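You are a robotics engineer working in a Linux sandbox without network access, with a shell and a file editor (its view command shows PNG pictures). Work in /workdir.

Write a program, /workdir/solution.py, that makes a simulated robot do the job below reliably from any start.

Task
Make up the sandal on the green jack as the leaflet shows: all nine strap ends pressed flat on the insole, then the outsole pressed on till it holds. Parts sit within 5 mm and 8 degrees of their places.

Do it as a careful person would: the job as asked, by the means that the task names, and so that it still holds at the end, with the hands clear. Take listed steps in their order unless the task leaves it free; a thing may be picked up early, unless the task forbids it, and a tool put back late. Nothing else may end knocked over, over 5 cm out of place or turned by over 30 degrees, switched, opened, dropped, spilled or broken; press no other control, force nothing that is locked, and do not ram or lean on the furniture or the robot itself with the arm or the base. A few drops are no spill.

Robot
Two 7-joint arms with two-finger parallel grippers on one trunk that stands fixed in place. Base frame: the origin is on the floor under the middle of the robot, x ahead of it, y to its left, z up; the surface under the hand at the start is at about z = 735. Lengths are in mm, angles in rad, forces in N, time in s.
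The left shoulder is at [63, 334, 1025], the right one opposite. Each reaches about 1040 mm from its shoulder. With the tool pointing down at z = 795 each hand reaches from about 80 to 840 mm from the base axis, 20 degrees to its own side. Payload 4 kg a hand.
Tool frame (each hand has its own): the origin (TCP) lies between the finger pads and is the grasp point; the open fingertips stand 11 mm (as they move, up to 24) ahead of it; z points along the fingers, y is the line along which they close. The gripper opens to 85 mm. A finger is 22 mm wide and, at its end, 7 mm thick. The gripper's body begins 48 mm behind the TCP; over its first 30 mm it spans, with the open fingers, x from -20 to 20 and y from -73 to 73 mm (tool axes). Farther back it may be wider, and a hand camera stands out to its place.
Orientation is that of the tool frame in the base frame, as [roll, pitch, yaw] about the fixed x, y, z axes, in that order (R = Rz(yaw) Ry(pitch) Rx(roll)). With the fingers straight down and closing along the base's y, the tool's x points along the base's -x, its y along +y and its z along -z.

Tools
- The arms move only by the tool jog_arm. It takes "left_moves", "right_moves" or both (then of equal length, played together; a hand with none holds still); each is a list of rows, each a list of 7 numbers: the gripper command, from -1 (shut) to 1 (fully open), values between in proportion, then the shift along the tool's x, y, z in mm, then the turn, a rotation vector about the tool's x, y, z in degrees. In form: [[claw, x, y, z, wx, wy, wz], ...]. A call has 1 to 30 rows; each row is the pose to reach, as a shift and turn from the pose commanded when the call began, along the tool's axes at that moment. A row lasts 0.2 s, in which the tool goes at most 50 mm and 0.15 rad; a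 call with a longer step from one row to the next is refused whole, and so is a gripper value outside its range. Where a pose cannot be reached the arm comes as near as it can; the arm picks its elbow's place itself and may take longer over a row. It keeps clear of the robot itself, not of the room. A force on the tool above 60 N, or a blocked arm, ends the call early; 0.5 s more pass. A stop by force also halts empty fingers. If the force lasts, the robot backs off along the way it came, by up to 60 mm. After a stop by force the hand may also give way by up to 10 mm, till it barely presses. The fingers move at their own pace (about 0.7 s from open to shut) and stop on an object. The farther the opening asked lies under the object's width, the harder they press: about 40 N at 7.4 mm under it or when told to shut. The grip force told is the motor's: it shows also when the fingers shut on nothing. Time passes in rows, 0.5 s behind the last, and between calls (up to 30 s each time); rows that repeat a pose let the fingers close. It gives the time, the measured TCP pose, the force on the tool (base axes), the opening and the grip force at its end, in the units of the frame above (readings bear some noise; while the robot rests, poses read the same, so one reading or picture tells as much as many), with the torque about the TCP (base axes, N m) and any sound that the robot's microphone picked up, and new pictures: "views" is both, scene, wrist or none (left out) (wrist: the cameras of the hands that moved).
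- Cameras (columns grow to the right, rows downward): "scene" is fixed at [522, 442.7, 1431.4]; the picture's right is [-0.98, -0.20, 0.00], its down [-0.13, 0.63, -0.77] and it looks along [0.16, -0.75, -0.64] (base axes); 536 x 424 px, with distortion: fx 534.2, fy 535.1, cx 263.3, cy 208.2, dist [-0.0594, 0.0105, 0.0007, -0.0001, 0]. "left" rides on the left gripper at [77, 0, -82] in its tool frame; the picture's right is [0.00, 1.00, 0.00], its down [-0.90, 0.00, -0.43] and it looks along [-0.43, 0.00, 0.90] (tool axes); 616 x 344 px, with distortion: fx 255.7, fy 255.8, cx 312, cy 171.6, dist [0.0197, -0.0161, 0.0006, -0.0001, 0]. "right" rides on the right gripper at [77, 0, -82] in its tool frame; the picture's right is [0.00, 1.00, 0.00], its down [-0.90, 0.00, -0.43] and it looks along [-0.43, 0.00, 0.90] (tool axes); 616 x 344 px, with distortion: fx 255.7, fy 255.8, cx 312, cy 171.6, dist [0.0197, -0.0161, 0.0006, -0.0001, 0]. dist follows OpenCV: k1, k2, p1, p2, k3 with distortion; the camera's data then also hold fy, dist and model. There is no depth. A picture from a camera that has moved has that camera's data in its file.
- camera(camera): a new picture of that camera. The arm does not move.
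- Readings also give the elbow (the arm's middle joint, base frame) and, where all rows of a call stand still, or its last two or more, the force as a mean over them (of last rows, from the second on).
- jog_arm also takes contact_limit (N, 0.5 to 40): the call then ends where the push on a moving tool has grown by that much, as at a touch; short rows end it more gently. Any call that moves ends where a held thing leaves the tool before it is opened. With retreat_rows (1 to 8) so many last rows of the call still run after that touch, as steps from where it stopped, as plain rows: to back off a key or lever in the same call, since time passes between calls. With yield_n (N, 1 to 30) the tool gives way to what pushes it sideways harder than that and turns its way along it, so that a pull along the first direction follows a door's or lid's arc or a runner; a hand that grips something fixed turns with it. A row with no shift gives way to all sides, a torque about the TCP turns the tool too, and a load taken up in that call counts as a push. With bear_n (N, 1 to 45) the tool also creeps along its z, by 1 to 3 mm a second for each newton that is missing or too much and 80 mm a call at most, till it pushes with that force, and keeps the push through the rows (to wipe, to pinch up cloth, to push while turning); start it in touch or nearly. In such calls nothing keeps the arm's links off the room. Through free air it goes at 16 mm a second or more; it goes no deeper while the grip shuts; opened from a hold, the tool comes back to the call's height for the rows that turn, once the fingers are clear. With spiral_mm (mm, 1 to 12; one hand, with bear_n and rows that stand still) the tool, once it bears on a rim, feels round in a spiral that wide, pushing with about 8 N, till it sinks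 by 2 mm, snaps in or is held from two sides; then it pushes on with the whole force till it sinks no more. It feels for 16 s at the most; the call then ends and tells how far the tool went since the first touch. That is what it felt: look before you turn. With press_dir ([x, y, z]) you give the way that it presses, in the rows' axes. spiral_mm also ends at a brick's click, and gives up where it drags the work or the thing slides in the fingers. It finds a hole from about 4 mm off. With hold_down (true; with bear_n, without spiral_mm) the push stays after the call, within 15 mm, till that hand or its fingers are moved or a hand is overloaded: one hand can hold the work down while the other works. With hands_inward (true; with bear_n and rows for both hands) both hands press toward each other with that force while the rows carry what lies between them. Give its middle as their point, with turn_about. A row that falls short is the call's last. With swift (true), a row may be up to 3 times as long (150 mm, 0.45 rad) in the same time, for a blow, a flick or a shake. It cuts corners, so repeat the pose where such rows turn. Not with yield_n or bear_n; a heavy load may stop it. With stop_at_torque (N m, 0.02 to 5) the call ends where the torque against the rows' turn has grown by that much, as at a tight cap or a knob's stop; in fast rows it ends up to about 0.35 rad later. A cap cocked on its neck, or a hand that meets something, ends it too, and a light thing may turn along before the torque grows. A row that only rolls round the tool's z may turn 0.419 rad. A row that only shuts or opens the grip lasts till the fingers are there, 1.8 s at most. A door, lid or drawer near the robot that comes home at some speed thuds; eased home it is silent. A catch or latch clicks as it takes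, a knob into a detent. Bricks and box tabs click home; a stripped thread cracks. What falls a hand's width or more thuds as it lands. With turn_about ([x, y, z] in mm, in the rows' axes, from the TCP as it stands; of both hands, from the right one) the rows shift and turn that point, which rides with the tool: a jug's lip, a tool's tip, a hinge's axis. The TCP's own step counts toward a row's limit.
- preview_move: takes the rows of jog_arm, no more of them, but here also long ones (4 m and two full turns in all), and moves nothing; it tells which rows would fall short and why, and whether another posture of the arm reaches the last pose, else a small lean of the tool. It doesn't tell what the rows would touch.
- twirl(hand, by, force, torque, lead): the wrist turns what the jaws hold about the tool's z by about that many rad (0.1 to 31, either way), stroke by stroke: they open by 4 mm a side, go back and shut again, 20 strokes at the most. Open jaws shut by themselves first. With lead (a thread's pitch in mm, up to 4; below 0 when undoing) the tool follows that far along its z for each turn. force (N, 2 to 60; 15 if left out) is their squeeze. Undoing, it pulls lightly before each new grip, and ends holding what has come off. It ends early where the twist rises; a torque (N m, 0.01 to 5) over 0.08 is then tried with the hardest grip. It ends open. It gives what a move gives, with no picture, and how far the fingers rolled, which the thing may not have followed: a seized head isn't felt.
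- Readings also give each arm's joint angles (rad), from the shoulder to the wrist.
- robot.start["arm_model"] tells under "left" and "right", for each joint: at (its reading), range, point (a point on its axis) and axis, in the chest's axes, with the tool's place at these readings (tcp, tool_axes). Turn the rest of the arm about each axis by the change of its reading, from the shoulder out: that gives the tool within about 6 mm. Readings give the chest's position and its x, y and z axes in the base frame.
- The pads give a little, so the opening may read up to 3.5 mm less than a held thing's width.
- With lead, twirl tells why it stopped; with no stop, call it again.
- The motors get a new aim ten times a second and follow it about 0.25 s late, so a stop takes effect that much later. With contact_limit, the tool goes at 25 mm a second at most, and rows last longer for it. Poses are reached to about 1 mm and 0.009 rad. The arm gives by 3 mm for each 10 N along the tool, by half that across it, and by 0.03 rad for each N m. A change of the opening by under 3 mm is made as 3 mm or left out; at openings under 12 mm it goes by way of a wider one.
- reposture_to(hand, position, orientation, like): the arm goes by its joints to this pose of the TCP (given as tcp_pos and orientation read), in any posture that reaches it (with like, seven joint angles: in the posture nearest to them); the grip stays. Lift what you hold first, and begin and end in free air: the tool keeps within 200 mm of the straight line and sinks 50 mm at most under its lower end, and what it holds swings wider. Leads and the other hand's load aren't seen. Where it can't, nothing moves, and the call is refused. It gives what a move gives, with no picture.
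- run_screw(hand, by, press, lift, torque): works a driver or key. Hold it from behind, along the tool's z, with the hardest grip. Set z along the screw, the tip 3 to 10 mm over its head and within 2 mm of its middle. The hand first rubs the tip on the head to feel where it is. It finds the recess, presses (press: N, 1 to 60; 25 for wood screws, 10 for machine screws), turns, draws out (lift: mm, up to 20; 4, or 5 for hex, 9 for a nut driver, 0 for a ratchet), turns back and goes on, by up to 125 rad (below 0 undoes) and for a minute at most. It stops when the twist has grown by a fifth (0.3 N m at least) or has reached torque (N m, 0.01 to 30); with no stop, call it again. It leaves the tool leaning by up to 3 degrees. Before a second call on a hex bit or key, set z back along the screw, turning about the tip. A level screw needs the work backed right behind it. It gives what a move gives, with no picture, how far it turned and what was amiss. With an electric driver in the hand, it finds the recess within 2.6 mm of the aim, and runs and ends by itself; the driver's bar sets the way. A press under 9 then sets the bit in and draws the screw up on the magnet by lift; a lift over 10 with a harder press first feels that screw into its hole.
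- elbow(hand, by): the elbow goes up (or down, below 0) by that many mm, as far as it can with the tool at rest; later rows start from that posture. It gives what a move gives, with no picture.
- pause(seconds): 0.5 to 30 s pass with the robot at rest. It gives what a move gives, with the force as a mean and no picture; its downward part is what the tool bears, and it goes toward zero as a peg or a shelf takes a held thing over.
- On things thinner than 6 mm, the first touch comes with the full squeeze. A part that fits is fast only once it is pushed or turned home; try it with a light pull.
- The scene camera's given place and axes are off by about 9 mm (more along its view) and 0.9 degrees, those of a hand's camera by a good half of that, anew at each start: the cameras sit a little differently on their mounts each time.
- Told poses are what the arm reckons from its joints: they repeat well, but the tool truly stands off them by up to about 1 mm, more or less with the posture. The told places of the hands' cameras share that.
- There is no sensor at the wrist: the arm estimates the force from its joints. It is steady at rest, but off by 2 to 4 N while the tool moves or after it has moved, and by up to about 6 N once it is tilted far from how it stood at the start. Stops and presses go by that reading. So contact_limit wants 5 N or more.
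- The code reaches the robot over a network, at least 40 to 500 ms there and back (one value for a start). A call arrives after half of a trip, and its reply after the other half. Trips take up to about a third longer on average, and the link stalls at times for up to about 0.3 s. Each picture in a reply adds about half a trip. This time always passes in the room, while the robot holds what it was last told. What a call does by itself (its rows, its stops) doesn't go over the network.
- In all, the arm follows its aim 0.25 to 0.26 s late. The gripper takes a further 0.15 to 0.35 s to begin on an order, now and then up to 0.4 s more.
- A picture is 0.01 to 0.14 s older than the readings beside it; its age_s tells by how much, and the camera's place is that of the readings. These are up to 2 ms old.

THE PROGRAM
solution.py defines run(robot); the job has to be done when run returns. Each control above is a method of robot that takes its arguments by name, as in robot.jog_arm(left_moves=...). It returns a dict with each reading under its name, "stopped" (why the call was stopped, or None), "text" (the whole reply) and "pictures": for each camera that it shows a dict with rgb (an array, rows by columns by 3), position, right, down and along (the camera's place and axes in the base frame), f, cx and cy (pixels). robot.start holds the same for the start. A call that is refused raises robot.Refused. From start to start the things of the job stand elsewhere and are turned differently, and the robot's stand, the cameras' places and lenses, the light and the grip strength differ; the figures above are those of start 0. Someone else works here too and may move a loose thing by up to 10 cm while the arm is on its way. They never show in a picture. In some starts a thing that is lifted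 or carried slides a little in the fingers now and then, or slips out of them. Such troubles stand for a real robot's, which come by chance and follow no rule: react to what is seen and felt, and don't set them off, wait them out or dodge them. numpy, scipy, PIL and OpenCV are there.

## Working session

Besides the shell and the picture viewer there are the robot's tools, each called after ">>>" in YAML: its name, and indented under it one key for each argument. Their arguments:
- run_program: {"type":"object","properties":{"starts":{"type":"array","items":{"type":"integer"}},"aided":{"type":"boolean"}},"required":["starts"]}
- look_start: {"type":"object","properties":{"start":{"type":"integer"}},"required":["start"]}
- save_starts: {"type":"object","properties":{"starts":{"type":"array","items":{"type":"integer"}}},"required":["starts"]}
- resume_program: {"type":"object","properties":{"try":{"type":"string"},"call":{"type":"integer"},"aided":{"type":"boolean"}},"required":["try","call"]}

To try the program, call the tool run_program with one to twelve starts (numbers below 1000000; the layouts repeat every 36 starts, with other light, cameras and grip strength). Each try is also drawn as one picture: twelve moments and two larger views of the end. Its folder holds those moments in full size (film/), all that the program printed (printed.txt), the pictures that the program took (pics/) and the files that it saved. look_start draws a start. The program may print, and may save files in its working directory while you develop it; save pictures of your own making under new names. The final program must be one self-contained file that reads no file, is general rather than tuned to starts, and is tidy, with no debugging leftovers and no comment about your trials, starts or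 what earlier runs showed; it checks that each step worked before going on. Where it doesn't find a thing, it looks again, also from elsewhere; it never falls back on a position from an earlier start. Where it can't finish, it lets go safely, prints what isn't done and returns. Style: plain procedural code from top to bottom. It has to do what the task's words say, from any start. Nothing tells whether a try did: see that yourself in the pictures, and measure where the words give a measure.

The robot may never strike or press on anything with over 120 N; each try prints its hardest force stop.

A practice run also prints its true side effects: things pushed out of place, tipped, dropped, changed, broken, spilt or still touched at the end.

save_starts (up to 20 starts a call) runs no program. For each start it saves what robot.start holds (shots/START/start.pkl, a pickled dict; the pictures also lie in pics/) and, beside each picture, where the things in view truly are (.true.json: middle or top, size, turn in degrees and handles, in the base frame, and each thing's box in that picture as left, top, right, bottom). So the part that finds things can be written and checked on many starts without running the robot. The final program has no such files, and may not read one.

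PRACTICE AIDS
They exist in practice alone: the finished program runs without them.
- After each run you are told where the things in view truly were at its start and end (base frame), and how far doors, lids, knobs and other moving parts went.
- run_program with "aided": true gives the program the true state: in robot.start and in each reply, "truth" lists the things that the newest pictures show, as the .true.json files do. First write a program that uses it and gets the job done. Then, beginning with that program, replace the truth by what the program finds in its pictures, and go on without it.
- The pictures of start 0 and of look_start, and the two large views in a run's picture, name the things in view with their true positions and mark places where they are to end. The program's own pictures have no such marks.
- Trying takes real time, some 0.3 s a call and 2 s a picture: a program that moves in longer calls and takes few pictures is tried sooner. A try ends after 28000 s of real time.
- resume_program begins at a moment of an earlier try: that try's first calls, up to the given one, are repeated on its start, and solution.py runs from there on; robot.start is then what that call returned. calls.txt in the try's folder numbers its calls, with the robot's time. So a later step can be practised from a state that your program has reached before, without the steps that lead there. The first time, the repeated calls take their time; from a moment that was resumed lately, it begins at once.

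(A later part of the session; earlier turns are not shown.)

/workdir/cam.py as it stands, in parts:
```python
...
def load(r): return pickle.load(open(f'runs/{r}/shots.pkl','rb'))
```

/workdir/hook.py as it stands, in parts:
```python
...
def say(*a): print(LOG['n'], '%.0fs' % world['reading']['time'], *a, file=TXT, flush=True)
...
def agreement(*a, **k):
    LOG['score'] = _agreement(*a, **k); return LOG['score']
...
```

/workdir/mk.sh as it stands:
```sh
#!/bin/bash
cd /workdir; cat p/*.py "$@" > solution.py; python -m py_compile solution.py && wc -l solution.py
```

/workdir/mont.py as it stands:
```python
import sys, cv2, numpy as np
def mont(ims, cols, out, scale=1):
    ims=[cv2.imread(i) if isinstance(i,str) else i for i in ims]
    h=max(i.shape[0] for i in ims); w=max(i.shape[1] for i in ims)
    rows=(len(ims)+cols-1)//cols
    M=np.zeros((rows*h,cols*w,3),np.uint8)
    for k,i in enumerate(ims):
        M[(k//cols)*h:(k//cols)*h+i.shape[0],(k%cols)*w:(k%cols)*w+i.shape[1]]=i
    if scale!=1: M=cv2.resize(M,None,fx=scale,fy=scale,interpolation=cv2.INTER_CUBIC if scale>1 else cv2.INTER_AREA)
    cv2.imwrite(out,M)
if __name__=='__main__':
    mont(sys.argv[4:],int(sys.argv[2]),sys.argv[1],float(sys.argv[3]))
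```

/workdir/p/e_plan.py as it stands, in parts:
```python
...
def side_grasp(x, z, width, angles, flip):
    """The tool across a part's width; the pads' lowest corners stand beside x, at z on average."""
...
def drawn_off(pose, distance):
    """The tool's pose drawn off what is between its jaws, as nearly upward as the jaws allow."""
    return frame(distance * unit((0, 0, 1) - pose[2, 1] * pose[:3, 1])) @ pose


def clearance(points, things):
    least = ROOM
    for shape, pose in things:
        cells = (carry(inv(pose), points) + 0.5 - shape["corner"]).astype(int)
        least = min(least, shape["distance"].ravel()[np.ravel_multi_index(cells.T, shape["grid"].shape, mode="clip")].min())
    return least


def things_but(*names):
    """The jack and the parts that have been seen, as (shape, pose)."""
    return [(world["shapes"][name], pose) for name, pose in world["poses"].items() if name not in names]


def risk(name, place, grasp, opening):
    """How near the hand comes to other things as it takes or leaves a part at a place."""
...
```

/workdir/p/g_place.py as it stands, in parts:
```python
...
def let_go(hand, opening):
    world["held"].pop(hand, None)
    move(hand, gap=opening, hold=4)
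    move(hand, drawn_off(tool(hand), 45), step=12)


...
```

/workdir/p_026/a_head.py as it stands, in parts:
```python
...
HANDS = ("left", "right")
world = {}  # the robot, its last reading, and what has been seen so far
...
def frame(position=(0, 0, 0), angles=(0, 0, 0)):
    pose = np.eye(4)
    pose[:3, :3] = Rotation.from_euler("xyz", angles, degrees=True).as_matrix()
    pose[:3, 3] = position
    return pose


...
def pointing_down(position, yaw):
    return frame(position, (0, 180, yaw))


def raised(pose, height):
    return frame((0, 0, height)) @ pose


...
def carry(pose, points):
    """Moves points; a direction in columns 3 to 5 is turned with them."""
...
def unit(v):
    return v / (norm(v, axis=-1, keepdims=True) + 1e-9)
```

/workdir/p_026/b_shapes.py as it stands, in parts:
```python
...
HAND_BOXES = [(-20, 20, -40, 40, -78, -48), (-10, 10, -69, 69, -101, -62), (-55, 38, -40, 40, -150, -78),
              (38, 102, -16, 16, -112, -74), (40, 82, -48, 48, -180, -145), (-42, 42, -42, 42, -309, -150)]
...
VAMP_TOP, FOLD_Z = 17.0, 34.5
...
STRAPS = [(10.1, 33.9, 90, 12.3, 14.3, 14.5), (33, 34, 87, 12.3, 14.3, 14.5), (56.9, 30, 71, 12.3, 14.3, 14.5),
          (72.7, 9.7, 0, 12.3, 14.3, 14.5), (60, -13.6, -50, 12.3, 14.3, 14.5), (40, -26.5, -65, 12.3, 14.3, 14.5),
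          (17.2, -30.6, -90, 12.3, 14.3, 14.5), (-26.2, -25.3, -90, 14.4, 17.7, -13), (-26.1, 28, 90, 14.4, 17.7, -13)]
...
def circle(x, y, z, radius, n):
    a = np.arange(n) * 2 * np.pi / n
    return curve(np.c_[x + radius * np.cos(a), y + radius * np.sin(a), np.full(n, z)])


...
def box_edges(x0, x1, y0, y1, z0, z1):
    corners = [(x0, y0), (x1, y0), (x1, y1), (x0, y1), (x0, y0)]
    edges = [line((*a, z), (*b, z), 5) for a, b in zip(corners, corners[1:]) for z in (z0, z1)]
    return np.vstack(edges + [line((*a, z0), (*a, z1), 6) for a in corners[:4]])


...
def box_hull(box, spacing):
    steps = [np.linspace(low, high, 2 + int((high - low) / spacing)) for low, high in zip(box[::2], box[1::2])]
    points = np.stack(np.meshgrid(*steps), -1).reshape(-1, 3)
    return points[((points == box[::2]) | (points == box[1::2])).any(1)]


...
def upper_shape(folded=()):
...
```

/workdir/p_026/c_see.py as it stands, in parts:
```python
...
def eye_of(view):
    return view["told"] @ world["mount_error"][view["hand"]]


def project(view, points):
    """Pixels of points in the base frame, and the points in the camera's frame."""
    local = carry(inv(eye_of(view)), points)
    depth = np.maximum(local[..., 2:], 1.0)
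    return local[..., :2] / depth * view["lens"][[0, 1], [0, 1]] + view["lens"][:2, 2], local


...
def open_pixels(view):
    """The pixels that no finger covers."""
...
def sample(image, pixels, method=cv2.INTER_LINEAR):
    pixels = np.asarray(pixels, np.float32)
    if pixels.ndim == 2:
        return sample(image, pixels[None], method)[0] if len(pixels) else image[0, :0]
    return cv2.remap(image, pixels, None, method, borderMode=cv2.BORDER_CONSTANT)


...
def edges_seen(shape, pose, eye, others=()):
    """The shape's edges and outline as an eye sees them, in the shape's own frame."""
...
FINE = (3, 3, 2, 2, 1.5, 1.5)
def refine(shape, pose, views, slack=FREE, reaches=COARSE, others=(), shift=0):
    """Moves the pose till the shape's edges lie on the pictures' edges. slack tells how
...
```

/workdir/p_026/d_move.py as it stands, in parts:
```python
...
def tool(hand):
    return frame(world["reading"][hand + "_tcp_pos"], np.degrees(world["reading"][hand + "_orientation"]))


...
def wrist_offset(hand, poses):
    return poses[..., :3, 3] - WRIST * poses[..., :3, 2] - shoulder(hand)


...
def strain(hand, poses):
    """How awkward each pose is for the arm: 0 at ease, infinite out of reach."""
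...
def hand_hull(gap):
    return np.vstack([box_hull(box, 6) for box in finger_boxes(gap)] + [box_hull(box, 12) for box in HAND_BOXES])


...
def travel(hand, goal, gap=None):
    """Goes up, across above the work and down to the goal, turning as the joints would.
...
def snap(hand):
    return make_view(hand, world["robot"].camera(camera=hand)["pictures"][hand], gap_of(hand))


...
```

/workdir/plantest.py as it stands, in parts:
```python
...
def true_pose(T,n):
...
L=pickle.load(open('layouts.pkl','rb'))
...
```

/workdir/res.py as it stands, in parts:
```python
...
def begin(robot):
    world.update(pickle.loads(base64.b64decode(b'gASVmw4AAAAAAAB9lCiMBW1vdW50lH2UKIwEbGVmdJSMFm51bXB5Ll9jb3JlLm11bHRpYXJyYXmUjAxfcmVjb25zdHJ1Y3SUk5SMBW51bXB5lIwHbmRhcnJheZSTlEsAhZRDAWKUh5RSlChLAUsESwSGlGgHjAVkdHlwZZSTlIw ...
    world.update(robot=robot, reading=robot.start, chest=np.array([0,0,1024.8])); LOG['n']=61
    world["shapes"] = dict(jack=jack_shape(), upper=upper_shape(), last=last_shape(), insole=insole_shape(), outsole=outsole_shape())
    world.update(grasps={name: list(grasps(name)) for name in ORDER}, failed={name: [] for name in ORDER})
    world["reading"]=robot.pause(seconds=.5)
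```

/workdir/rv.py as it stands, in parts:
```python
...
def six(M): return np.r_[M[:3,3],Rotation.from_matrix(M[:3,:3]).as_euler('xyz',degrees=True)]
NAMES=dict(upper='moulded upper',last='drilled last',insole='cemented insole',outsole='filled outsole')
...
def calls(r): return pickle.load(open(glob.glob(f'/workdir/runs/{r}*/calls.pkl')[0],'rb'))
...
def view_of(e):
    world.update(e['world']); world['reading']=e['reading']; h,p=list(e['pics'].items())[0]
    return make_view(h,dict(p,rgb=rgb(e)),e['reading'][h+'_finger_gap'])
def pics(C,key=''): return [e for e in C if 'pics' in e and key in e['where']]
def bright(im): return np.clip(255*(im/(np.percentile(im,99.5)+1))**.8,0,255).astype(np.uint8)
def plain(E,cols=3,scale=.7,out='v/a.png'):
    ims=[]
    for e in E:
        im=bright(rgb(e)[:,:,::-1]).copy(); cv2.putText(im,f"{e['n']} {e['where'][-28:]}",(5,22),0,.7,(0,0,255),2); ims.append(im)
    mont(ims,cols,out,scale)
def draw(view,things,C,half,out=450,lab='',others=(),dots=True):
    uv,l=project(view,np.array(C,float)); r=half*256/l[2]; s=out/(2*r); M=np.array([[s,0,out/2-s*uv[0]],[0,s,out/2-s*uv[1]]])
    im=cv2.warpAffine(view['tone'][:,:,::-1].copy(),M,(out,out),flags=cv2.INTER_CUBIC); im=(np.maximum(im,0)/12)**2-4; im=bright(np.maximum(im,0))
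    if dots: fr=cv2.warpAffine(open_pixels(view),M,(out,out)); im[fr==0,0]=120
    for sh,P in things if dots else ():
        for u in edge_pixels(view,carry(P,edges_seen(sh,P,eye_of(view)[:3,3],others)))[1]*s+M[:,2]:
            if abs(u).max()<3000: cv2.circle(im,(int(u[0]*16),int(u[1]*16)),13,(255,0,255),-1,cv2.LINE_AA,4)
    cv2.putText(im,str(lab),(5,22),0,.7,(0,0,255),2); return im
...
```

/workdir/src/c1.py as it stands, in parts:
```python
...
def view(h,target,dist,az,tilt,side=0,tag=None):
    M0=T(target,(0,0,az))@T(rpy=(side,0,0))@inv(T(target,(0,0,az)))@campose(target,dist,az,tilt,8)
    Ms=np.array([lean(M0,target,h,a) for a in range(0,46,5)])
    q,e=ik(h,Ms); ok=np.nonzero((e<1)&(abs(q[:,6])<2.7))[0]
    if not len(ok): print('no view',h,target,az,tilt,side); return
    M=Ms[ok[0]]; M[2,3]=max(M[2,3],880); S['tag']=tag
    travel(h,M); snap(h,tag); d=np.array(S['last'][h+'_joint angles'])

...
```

View /workdir/v/a.png

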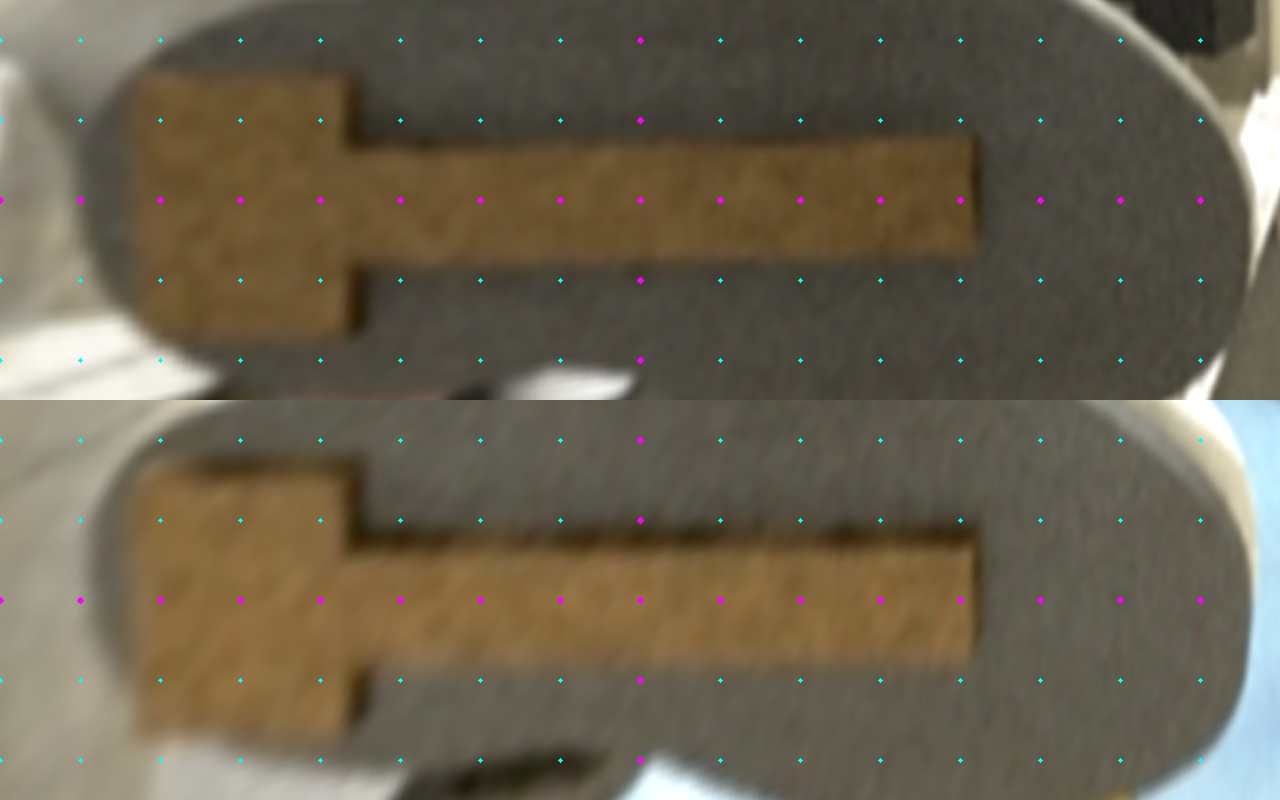

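```bash
cd /workdir && export OMP_NUM_THREADS=1 OPENBLAS_NUM_THREADS=1 && cat > t.py <<'E'
exec(open('plantest.py').read().split("if __name__")[0])
world['poses']=dict(L[32]); P=world['poses']['insole']
out=[]
for h in HANDS:
  A=list(product(range(-12,13,3),range(-60,41,5),range(-42,43,6),(0,180)))
  G=[side_grasp(-44+.45*max(0,abs(y)-6),-5.7-.38*abs(r)-.04*abs(p),43.5,(r,p,y),f) for r,p,y,f in A]
  S=strain(h,np.stack([P@np.array(G),raised(P,45)@np.array(G)],1)).max(1)
  for a,g,s in zip(A,G,S):
    if s<4:
      op=min(85,60+.45*abs(a[2])); pts=np.vstack([carry(drawn_off(P@g,b),hand_hull(op)) for b in (0,12,25,45)])
      cl=[round(float(clearance(pts,[(world['shapes'][n],p)])),1) for n,p in world['poses'].items() if n in('jack','insole')]
      if min(cl)>0: out.append((abs(a[0])/3+abs(a[2])/11,h,a,round(float(s),1),cl,round(float(pts[:,2].min()),1),round(float(risk('insole',P,g,op)),1)))
for o in sorted(out)[:22]: print(*o[1:])
E
python t.py; cat > t2.py <<'E'
exec(open("rv.py").read())
C=calls('027_start8'); E=pics(C,'look_at_held')[:2]
C=calls('027_start32'); E+=pics(C)[-3:-1]
plain(E,2,.9)
E
python t2.py
```

```text
left (0, -50, 12, 0) 0.9 [1.0, 10.4] 743.1 inf
left (0, -45, 12, 0) 3.2 [2.0, 10.1] 743.6 inf
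left (-3, -60, 6, 0) 2.9 [2.0, 10.0] 738.6 inf
left (-3, -60, 6, 180) 2.9 [2.0, 10.0] 707.1 inf
left (0, -45, 18, 0) 0.8 [1.0, 10.0] 744.0 inf
left (-3, -50, 12, 0) 2.3 [1.0, 10.2] 739.8 inf
left (3, -45, 12, 0) 1.5 [1.0, 10.2] 740.3 inf
left (-3, -45, 18, 0) 1.9 [1.0, 10.0] 740.7 inf
left (3, -40, 18, 0) 2.2 [3.6, 9.2] 741.2 1.8
left (-3, -45, 24, 0) 0.3 [1.0, 9.5] 741.1 inf
left (0, -40, 42, 0) 0.3 [1.0, 5.1] 747.0 inf
left (-9, -60, 12, 0) 1.4 [1.0, 9.5] 732.4 inf
left (-6, -45, 24, 0) 1.0 [2.0, 9.0] 737.7 inf
left (-12, -60, 12, 0) 2.6 [2.0, 8.9] 729.1 inf
left (-9, -45, 24, 0) 2.0 [1.0, 9.0] 734.3 inf
```

View /workdir/v/a.png

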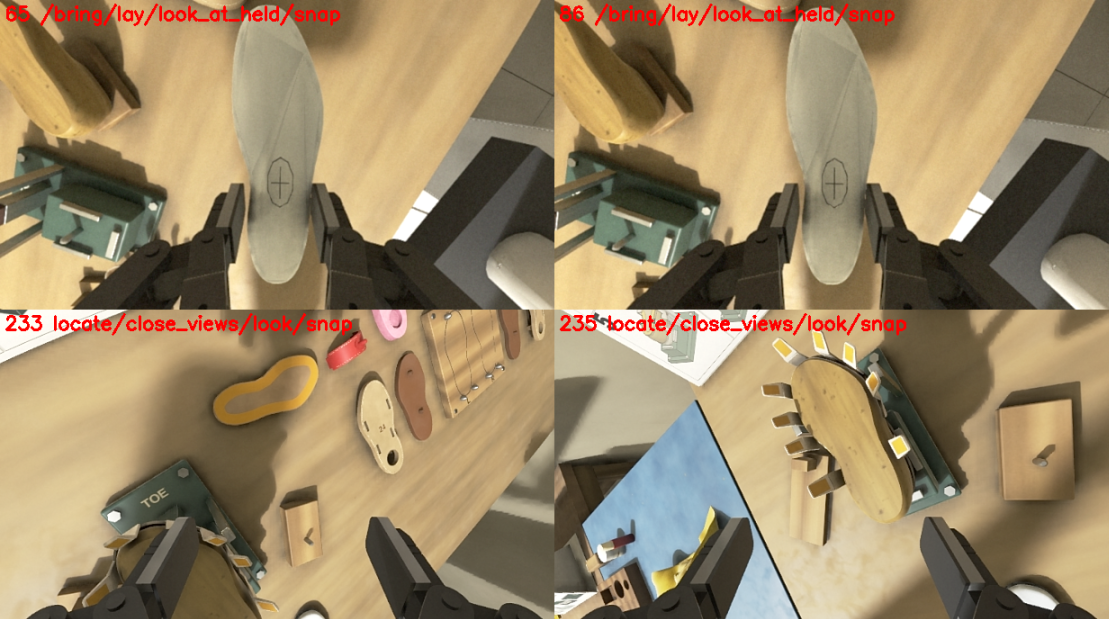

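```bash
cd /workdir && export OMP_NUM_THREADS=1 OPENBLAS_NUM_THREADS=1 && cat > t.py <<'E'
exec(open('plantest.py').read().split("if __name__")[0])
world['poses']=dict(L[32]); P=world['poses']['insole']; J=[(world['shapes']['jack'],L[32]['jack'])]
out=[]
A=list(product((-48,-42,-36,-30),(0,3,6),range(-50,-33,2),range(6,31,6)))
G=[side_grasp(x,-5.7-.38*abs(r)-.04*abs(p),43.5,(r,p,y),0) for x,r,p,y in A]
S=strain('left',P@np.array(G))
for a,g,s in zip(A,G,S):
    if s<3.3:
      op=min(85,60+.45*abs(a[3]))
      cl=[round(float(clearance(np.vstack([carry(drawn_off(P@g,b),box_hull(box,3)) for b in (0,12,25,45)]),J))) for box in HAND_BOXES]
      if min(cl)>3: out.append((-min(cl),a,round(float(norm(wrist_offset('left',P@g)))),cl))
seen=set()
for o in sorted(out):
    k=(o[1][0],o[1][1],o[1][3])
    if k not in seen: print(*o[1:])
    seen.add(k)
E
python t.py; cat > t2.py <<'E'
exec(open("rv.py").read())
for d in sorted(glob.glob('runs/02[67]_start*')):
    C=pickle.load(open(d+'/calls.pkl','rb')); R={}
    for e in pics(C)[20::3]:
        v=view_of(e)
        for n in ('insole','outsole','last'):
            P=true_pose(e['truth'],n)
            if P is None or n!='outsole' and P[2,3]>800: continue
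            px=project(v,carry(P,world['shapes'][n]['spots']))[0]; ok=sample(open_pixels(v),px,cv2.INTER_NEAREST)>0
            if ok.mean()>.8:
                r,g,b=np.median(np.log(sample(v['tone'],px)[ok])*2,0); R.setdefault(n,[]).append((r-g,g-b))
    print(d[5:],*[f"{n[0]} w{np.percentile(np.array(a)[:,0],[8,92]).round(2).tolist()} l{np.percentile(np.array(a)[:,1],[8,92]).round(2).tolist()}" for n,a in R.items()])
E
python t2.py
```

```text
(-36, 0, -42, 18) 725 [15, 15, 4, 15, 15, 15]
(-30, 0, -44, 18) 722 [15, 15, 4, 15, 15, 15]
026_start0 l w[0.24, 0.25] l[0.64, 0.68] i w[0.18, 0.24] l[1.15, 1.23] o w[-0.01, 0.06] l[-0.0, 0.08]
026_start1 i w[0.13, 0.34] l[1.05, 1.07] o w[-0.01, 0.02] l[-0.01, 0.01] l w[0.27, 0.27] l[0.57, 0.57]
026_start2 l w[0.21, 0.24] l[0.48, 0.56] i w[0.38, 0.38] l[1.06, 1.06] o w[-0.02, 0.03] l[-0.01, 0.1]
026_start3 i w[0.35, 0.47] l[1.07, 1.15] l w[0.31, 0.31] l[0.63, 0.63] o w[-0.02, 0.03] l[0.0, 0.03]
026_start31 i w[0.21, 0.33] l[1.09, 1.1] l w[0.18, 0.25] l[0.53, 0.56] o w[-0.0, 0.01] l[-0.0, 0.0]
026_start32 i w[0.33, 0.39] l[1.14, 1.16] l w[0.24, 0.24] l[0.57, 0.57] o w[-0.01, -0.01] l[0.01, 0.01]
026_start4 l w[0.16, 0.26] l[0.59, 0.63] i w[0.2, 0.43] l[1.05, 1.13] o w[-0.0, 0.05] l[0.0, 0.15]
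026_start6 l w[0.18, 0.29] l[0.61, 0.66] i w[0.16, 0.29] l[1.12, 1.28] o w[0.01, 0.01] l[0.02, 0.03]
027_start11 i w[0.16, 0.4] l[0.85, 1.1] o w[-0.01, 0.06] l[0.0, 0.22] l w[0.16, 0.24] l[0.55, 0.62]
027_start12 i w[0.36, 0.36] l[0.88, 0.88] o w[-0.02, -0.0] l[-0.01, 0.0]
027_start3 i w[0.26, 0.47] l[1.08, 1.18] o w[0.05, 0.07] l[0.08, 0.17] l w[0.3, 0.31] l[0.55, 0.61]
027_start32 i w[0.23, 0.38] l[1.08, 1.08] o w[-0.01, 0.03] l[0.0, 0.17] l w[0.22, 0.23] l[0.57, 0.59]
027_start33 i w[0.17, 0.41] l[0.67, 1.12] o w[0.0, 0.03] l[0.0, 0.1] l w[0.14, 0.17] l[0.54, 0.59]
027_start4 i w[0.21, 0.43] l[0.72, 1.11] o w[-0.0, 0.05] l[0.01, 0.19] l w[0.17, 0.26] l[0.55, 0.63]
027_start7 i w[0.15, 0.42] l[0.96, 1.15] o w[-0.01, 0.05] l[-0.0, 0.15] l w[0.18, 0.28] l[0.56, 0.61]
027_start8 i w[0.18, 0.41] l[1.04, 1.1] o w[0.0, 0.04] l[0.03, 0.17] l w[0.17, 0.25] l[0.53, 0.6]
```

```bash
cd /workdir && export OMP_NUM_THREADS=1 OPENBLAS_NUM_THREADS=1 && cat > t2.py <<'E'
exec(open("rv.py").read())
C=calls('028_start8'); E=pics(C)
ims=[]
for e in (E[2],E[4],E[5]):
    v=view_of(e); T=tool('left'); c=carry(T,(0,0,-110)); half=120; out=520
    im=draw(v,[],c,half,out,e['n'],dots=False); im=(255*(im/255.)**.6).astype(np.uint8)
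    uv,l=project(v,c); s=out/(2*half*256/l[2])
    for box,col in ((HAND_BOXES[2],(255,0,255)),(HAND_BOXES[5],(0,255,0))):
        for u in (project(v,carry(T,box_edges(*box)[:,:3]))[0]-uv)*s+out/2:
            if abs(u).max()<2000: cv2.circle(im,(int(u[0]),int(u[1])),1,col,-1)
    ims.append(im)
mont(ims,3,'v/a.png',1)
E
python t2.py
```

```text
(no output)
```

View /workdir/v/a.png

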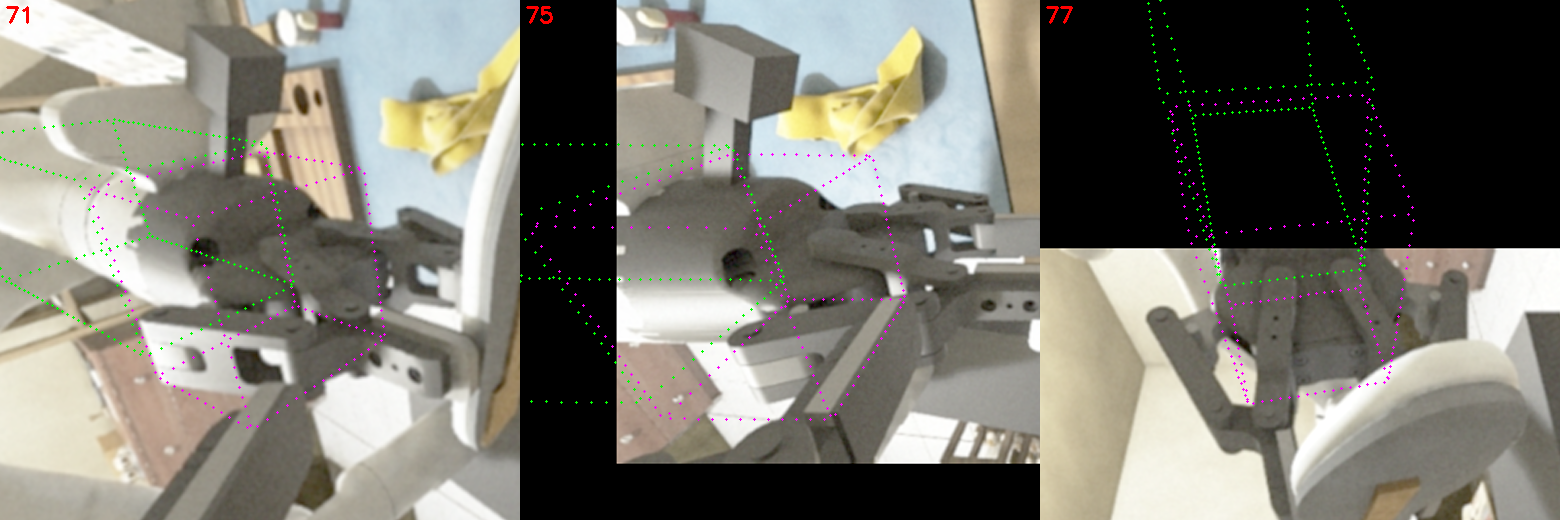

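```bash
cd /workdir && export OMP_NUM_THREADS=1 OPENBLAS_NUM_THREADS=1 && cat > x.py <<'E'

def _run(robot):
    begin(robot)
    let_go('left', 68)
    c = np.array((520, 150, 1150))
    travel('left', pointing_down(c - (0, 0, 140), 180))
    T = frame(c, (-90 + 0, 0, 0)) @ frame((0, 0, -260)) @ frame(angles=(0, 0, -90)) @ inv(world['mount']['right'])
    T2 = frame(c, (-90 + 0, 0, 0)) @ frame((0, 0, -260)) @ frame(angles=(0, 0, 90)) @ inv(world['mount']['right'])
    s = strain('right', [T, T2]); say(s)
    travel('right', [T, T2][s.argmin()])
    for yaw in (180, 135, 90, 225, 270):
        travel('left', pointing_down(c - (0, 0, 140), yaw)); snap('right')
E
./mk.sh hook.py res.py x.py
```

```text
1467 solution.py
```

>>> resume_program:
  try: "027_start8"
  call: 61

```text
start 8: the program ran to its end; ended at 175 s after 16 calls; force stops 0; side effects: none; picture: runs/029_start8/film.png
truly, at the start (base frame, mm): moulded upper middle [484.0, -31.0, 781.0], turned 150.0 degrees; drilled last middle [669.0, -271.0, 786.0], turned -29.0 degrees; cemented insole middle [786.0, -222.0, 749.0], turned -83.0 degrees; filled outsole middle [679.0, 42.0, 742.0], turned -81.0 degrees; ninth strap end middle [489.0, -73.0, 823.0], turned to 125.0 degrees (shut 0.0, open 125.0); first strap end middle [456.0, -59.0, 822.0], turned to 125.0 degrees (shut 0.0, open 125.0); sixth strap end middle [463.0, 16.0, 822.0], turned to 125.0 degrees (shut 0.0, open 125.0); fifth strap end middle [438.0, 15.0, 822.0], turned to 125.0 degrees (shut 0.0, open 125.0); second strap end middle [436.0, -47.0, 822.0], turned to 125.0 degrees (shut 0.0, open 125.0); seventh strap end middle [486.0, 8.0, 822.0], turned to 125.0 degrees (shut 0.0, open 125.0); fourth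 strap end middle [412.0, -1.0, 822.0], turned to 125.0 degrees (shut 0.0, open 125.0); third strap end middle [416.0, -31.0, 822.0], turned to 125.0 degrees (shut 0.0, open 125.0); eighth strap end middle [522.0, -17.0, 823.0], turned to 125.0 degrees (shut 0.0, open 125.0); peg block middle [649.0, -261.0, 753.0], turned -29.0 degrees; left footbed middle [617.0, -417.0, 750.0], turned 7.0 degrees; rib rest middle [617.0, -417.0, 741.0], turned 7.0 degrees
truly, at the end (base frame, mm): moulded upper middle [484.0, -31.0, 781.0], turned 150.0 degrees; drilled last middle [669.0, -271.0, 786.0], turned -29.0 degrees; cemented insole middle [786.0, -222.0, 749.0], turned -83.0 degrees; filled outsole middle [679.0, 42.0, 742.0], turned -81.0 degrees; toe rest middle [516.0, 1.0, 753.0], turned 28.0 degrees; polishing cloth middle [522.0, 316.0, 755.0], its own corners [[487.0, 430.0, 738.0], [518.0, 333.0, 736.0], [625.0, 220.0, 736.0], [471.0, 350.0, 748.0]], 20% lying open
truly, parts that move: ninth strap end turns from 0 (shut) to 125 (open) degrees: 125 at the start, 125 to 125 on the way, 125 at the end; first strap end turns from 0 (shut) to 125 (open) degrees: 125 at the start, 125 to 125 on the way, 125 at the end; sixth strap end turns from 0 (shut) to 125 (open) degrees: 125 at the start, 125 to 125 on the way, 125 at the end; fifth strap end turns from 0 (shut) to 125 (open) degrees: 125 at the start, 125 to 125 on the way, 125 at the end; second strap end turns from 0 (shut) to 125 (open) degrees: 125 at the start, 125 to 125 on the way, 125 at the end; seventh strap end turns from 0 (shut) to 125 (open) degrees: 125 at the start, 125 to 125 on the way, 125 at the end; fourth strap end turns from 0 (shut) to 125 (open) degrees: 125 at the start, 125 to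 125 on the way, 125 at the end; third strap end turns from 0 (shut) to 125 (open) degrees: 125 at the start, 125 to 125 on the way, 125 at the end
```

```bash
cd /workdir && export OMP_NUM_THREADS=1 OPENBLAS_NUM_THREADS=1 && cat > t2.py <<'E'
exec(open("rv.py").read())
C=calls('029_start8'); E=pics(C)
ims=[]
for e in E:
    v=view_of(e); T=tool('left'); d=carry(inv(T),eye_of(v)[:3,3]); a=unit(np.cross((0,0,1),d))
    us,zs=np.arange(-110,110,.6),np.arange(-310,30,.6)
    pts=us[None,:,None]*a+zs[:,None,None]*np.array((0,0,1))
    im=sample(v['tone'],project(v,carry(T,pts))[0],cv2.INTER_CUBIC)[:,:,::-1]; im=bright(np.maximum((im/12)**2-4,0)); im=(255*(im/255.)**.6).astype(np.uint8).copy()
    for u in range(-100,101,20):
        for z in range(-300,21,20): cv2.circle(im,(int((u+110)/.6),int((z+310)/.6)),2 if u==0 or z%100==0 else 1,(255,0,255),-1)
    cv2.putText(im,str(a[:2].round(1)),(5,22),0,.7,(0,0,255),2); ims.append(im)
mont([ims[k] for k in (0,1,2,3)],4,'v/a.png',1)
E
python t2.py
```

```text
(no output)
```

View /workdir/v/a.png

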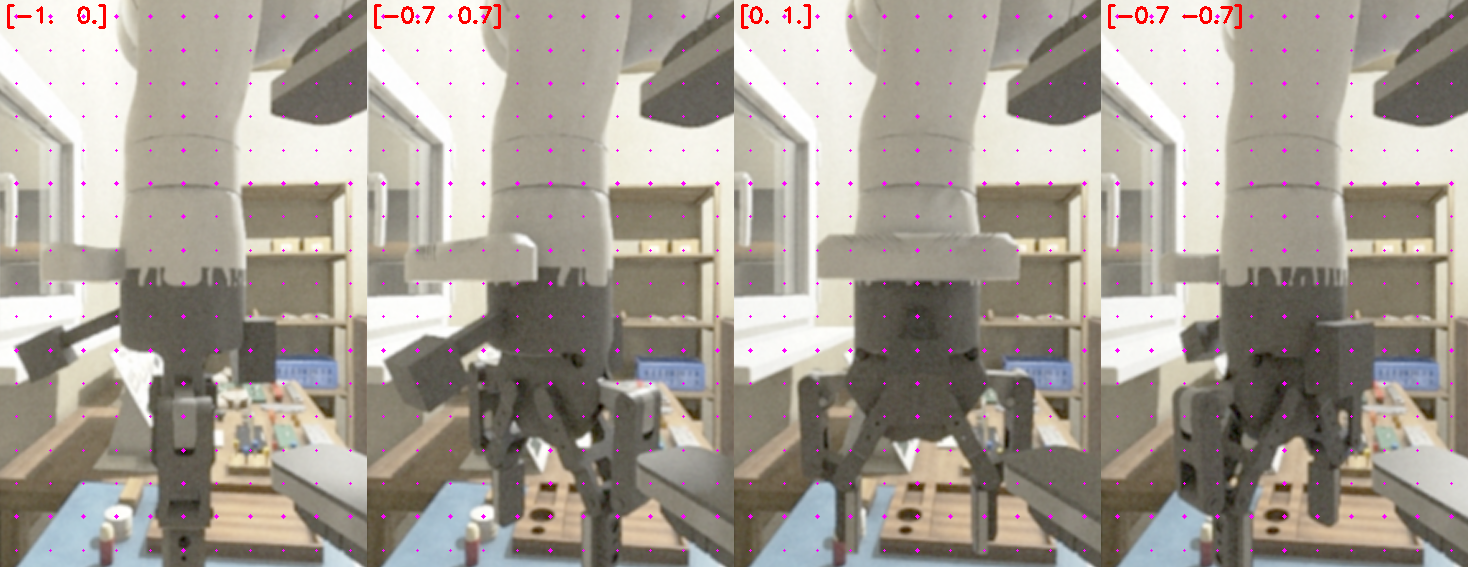

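```bash
cd /workdir && export OMP_NUM_THREADS=1 OPENBLAS_NUM_THREADS=1 && cat > t2.py <<'E'
exec(open("rv.py").read())
world['shapes']['upper']=sh=upper_shape(STRAPS)
ims=[]
for d in sorted(glob.glob('runs/02[567]_start*')):
    C=pickle.load(open(d+'/calls.pkl','rb')); E=pics(C)
    for a,b in zip(E,E[1:]):
        if b['where'].endswith('outsole_holds/snap'):
            before=view_of(a); after=view_of(b); U=refine(sh,world['poses']['upper'],[before],(2,2,2,1,1,1),FINE,things_but('upper'))
            s=[agreement(sh,raised(U,h),[after],things_but('upper')) for h in range(9)]
            print(d[5:],b['n'],b['truth'][NAMES['upper']]['centre'][2],round(agreement(sh,U,[before],things_but('upper')),2),(np.array(s)*100).astype(int))
            if d[5:] in('025_start34','027_start7'): ims+=[draw(v,[(sh,U)],U[:3,3],90,390,d[5:],things_but('upper')) for v in (before,after)]
mont(ims,4,'v/a.png',1)
E
python t2.py
```

```text
025_start20 272 825.0 0.54 [36 38 41 45 47 51 53 47 42]
025_start34 313 819.0 0.35 [33 34 32 34 38 44 48 47 42]
025_start9 278 825.0 0.52 [28 31 31 32 33 38 38 31 27]
026_start0 294 824.0 0.43 [32 32 32 33 37 42 42 42 45]
026_start1 328 824.0 0.48 [37 36 38 41 45 49 47 44 44]
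026_start2 297 824.0 0.47 [34 35 39 44 48 46 42 40 36]
026_start31 273 825.0 0.48 [34 36 38 41 46 50 47 41 40]
026_start4 286 825.0 0.46 [34 34 32 35 41 46 44 36 35]
026_start6 289 825.0 0.42 [33 34 35 34 35 39 38 33 30]
027_start11 398 819.0 0.5 [56 53 46 44 43 42 40 40 37]
027_start11 445 825.0 0.52 [35 38 43 48 50 51 52 45 43]
027_start3 382 824.0 0.46 [29 28 30 34 36 36 37 35 33]
027_start33 480 825.0 0.48 [36 38 39 40 44 49 50 47 43]
027_start4 366 819.0 0.44 [49 50 43 40 39 37 31 31 32]
027_start4 413 819.0 0.46 [46 46 42 40 41 36 32 32 32]
027_start4 443 819.0 0.45 [49 49 43 41 41 37 35 36 38]
027_start7 398 824.0 0.47 [28 27 28 31 33 32 28 27 26]
027_start8 372 825.0 0.48 [37 40 41 47 50 47 45 43 42]
```

View /workdir/v/a.png

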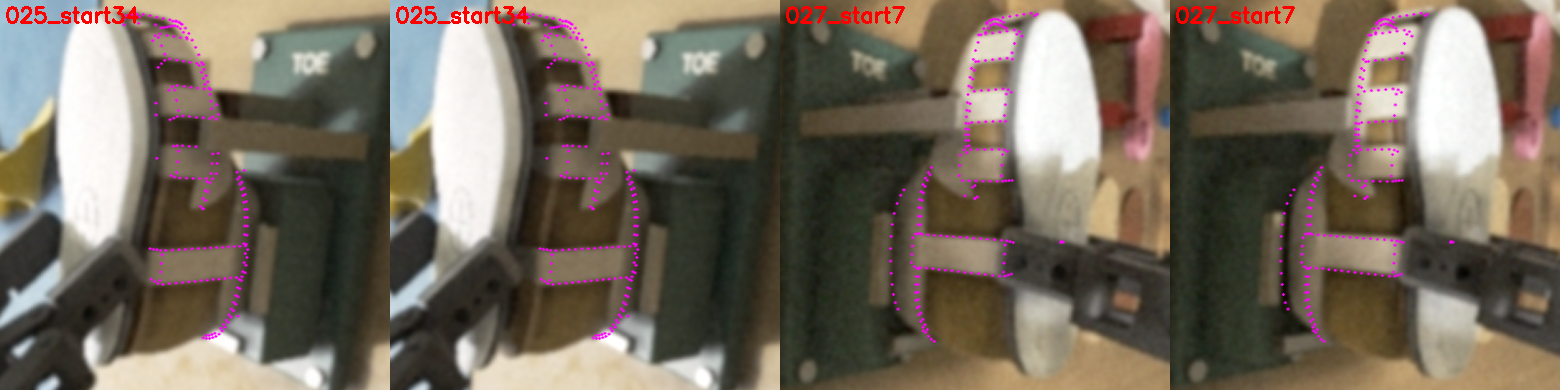

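```bash
cd /workdir && export OMP_NUM_THREADS=1 OPENBLAS_NUM_THREADS=1 && cat > t2.py <<'E'
exec(open("rv.py").read())
world['shapes']['upper']=sh=upper_shape(STRAPS)
def rise_of(before,after):
    shape, pose = world["shapes"]["upper"], world["poses"]["upper"]
    edges = edges_seen(shape, pose, eye_of(before)[:3, 3], things_but("upper"))[:, :3]
    points = np.vstack([carry(raised(pose, z), edges[edges[:, 2] < VAMP_TOP]) for z in range(-3, 4)])
    old, new = [view["tone"] - cv2.GaussianBlur(view["tone"], (0, 0), 3) for view in (before, after)]
    old = sample(old, project(before, points)[0])
    return np.array([abs(sample(new, project(after, points + (0, 0, rise))[0]) - old).mean() for rise in range(9)])
for d in sorted(glob.glob('runs/02[567]_start*')):
    C=pickle.load(open(d+'/calls.pkl','rb')); E=pics(C)
    for a,b in zip(E,E[1:]):
        if b['where'].endswith('outsole_holds/snap'):
            before=view_of(a); after=view_of(b)
            print(d[5:],b['truth'][NAMES['upper']]['centre'][2],(rise_of(before,after)*10).astype(int), six(inv(true_pose(a['truth'],'upper'))@world['poses']['upper']))
E
python t2.py
```

```text
025_start20 825.0 [109 103  96  83  67  59  72  96 118] [-1.2  1.   0.5  1.1  0.   0.7]
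025_start34 819.0 [10 23 42 58 71 81 88 94 97] [-0.3 -0.2 -4.5  1.4  1.3 -0.3]
025_start9 825.0 [138 131 122 109  91  71  56  63  85] [-1.4  0.2 -0.5  0.8 -0.1 -0.2]
026_start0 824.0 [ 84  78  73  68  65  67  80  94 106] [ 0.  -1.1 -0.3  0.2 -0.5  1.1]
026_start1 824.0 [69 66 63 59 53 48 50 57 65] [-1.8 -0.  -0.6 -0.2 -0.3  0.1]
026_start2 824.0 [61 63 65 65 61 62 67 76 85] [-1.1 -0.5  0.2 -0.1  0.2  0.5]
026_start31 825.0 [80 78 73 66 60 56 61 69 81] [-1.1  0.7 -0.3  0.4 -0.4  2. ]
026_start4 825.0 [76 73 68 61 54 51 55 63 75] [ 0.3 -0.4 -0.2 -0.3 -0.4 -0.1]
026_start6 825.0 [64 61 57 53 48 45 47 54 64] [ 0.5 -0.1 -0.7  0.1 -0.7  0.5]
027_start11 819.0 [ 12  48  86 116 136 149 155 154 149] [-1.  -0.7  0.  -0.5 -0.3 -0.3]
027_start11 825.0 [120 110  96  77  56  45  62  88 111] [-0.7  0.3  0.  -0.5 -0.2 -0.5]
027_start3 824.0 [66 63 59 56 53 51 57 67 78] [ 0.5 -0.6  1.  -1.   0.1 -0. ]
027_start33 825.0 [127 118 107  91  72  59  66  85 107] [-0.4 -0.8 -0.2  0.7 -0.2  1.4]
027_start4 819.0 [ 19  37  59  79  94 104 110 111 112] [ 0.4 -0.7 -0.4 -0.4 -0.8  0.2]
027_start4 819.0 [  9  26  50  70  86  96 102 104 105] [-0.  -0.1 -0.3 -0.3 -0.4 -0.2]
027_start4 819.0 [ 13  27  48  67  82  92  99 102 104] [-0.8 -0.1 -0.4 -0.3 -0.6 -0.1]
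027_start7 824.0 [60 54 48 42 38 39 45 55 66] [-0.8 -0.3 -0.2  0.1 -0.3  0.4]
027_start8 825.0 [71 68 66 60 50 42 49 62 75] [-0.5 -0.1 -0.6 -0.4 -0.1  0.8]
```

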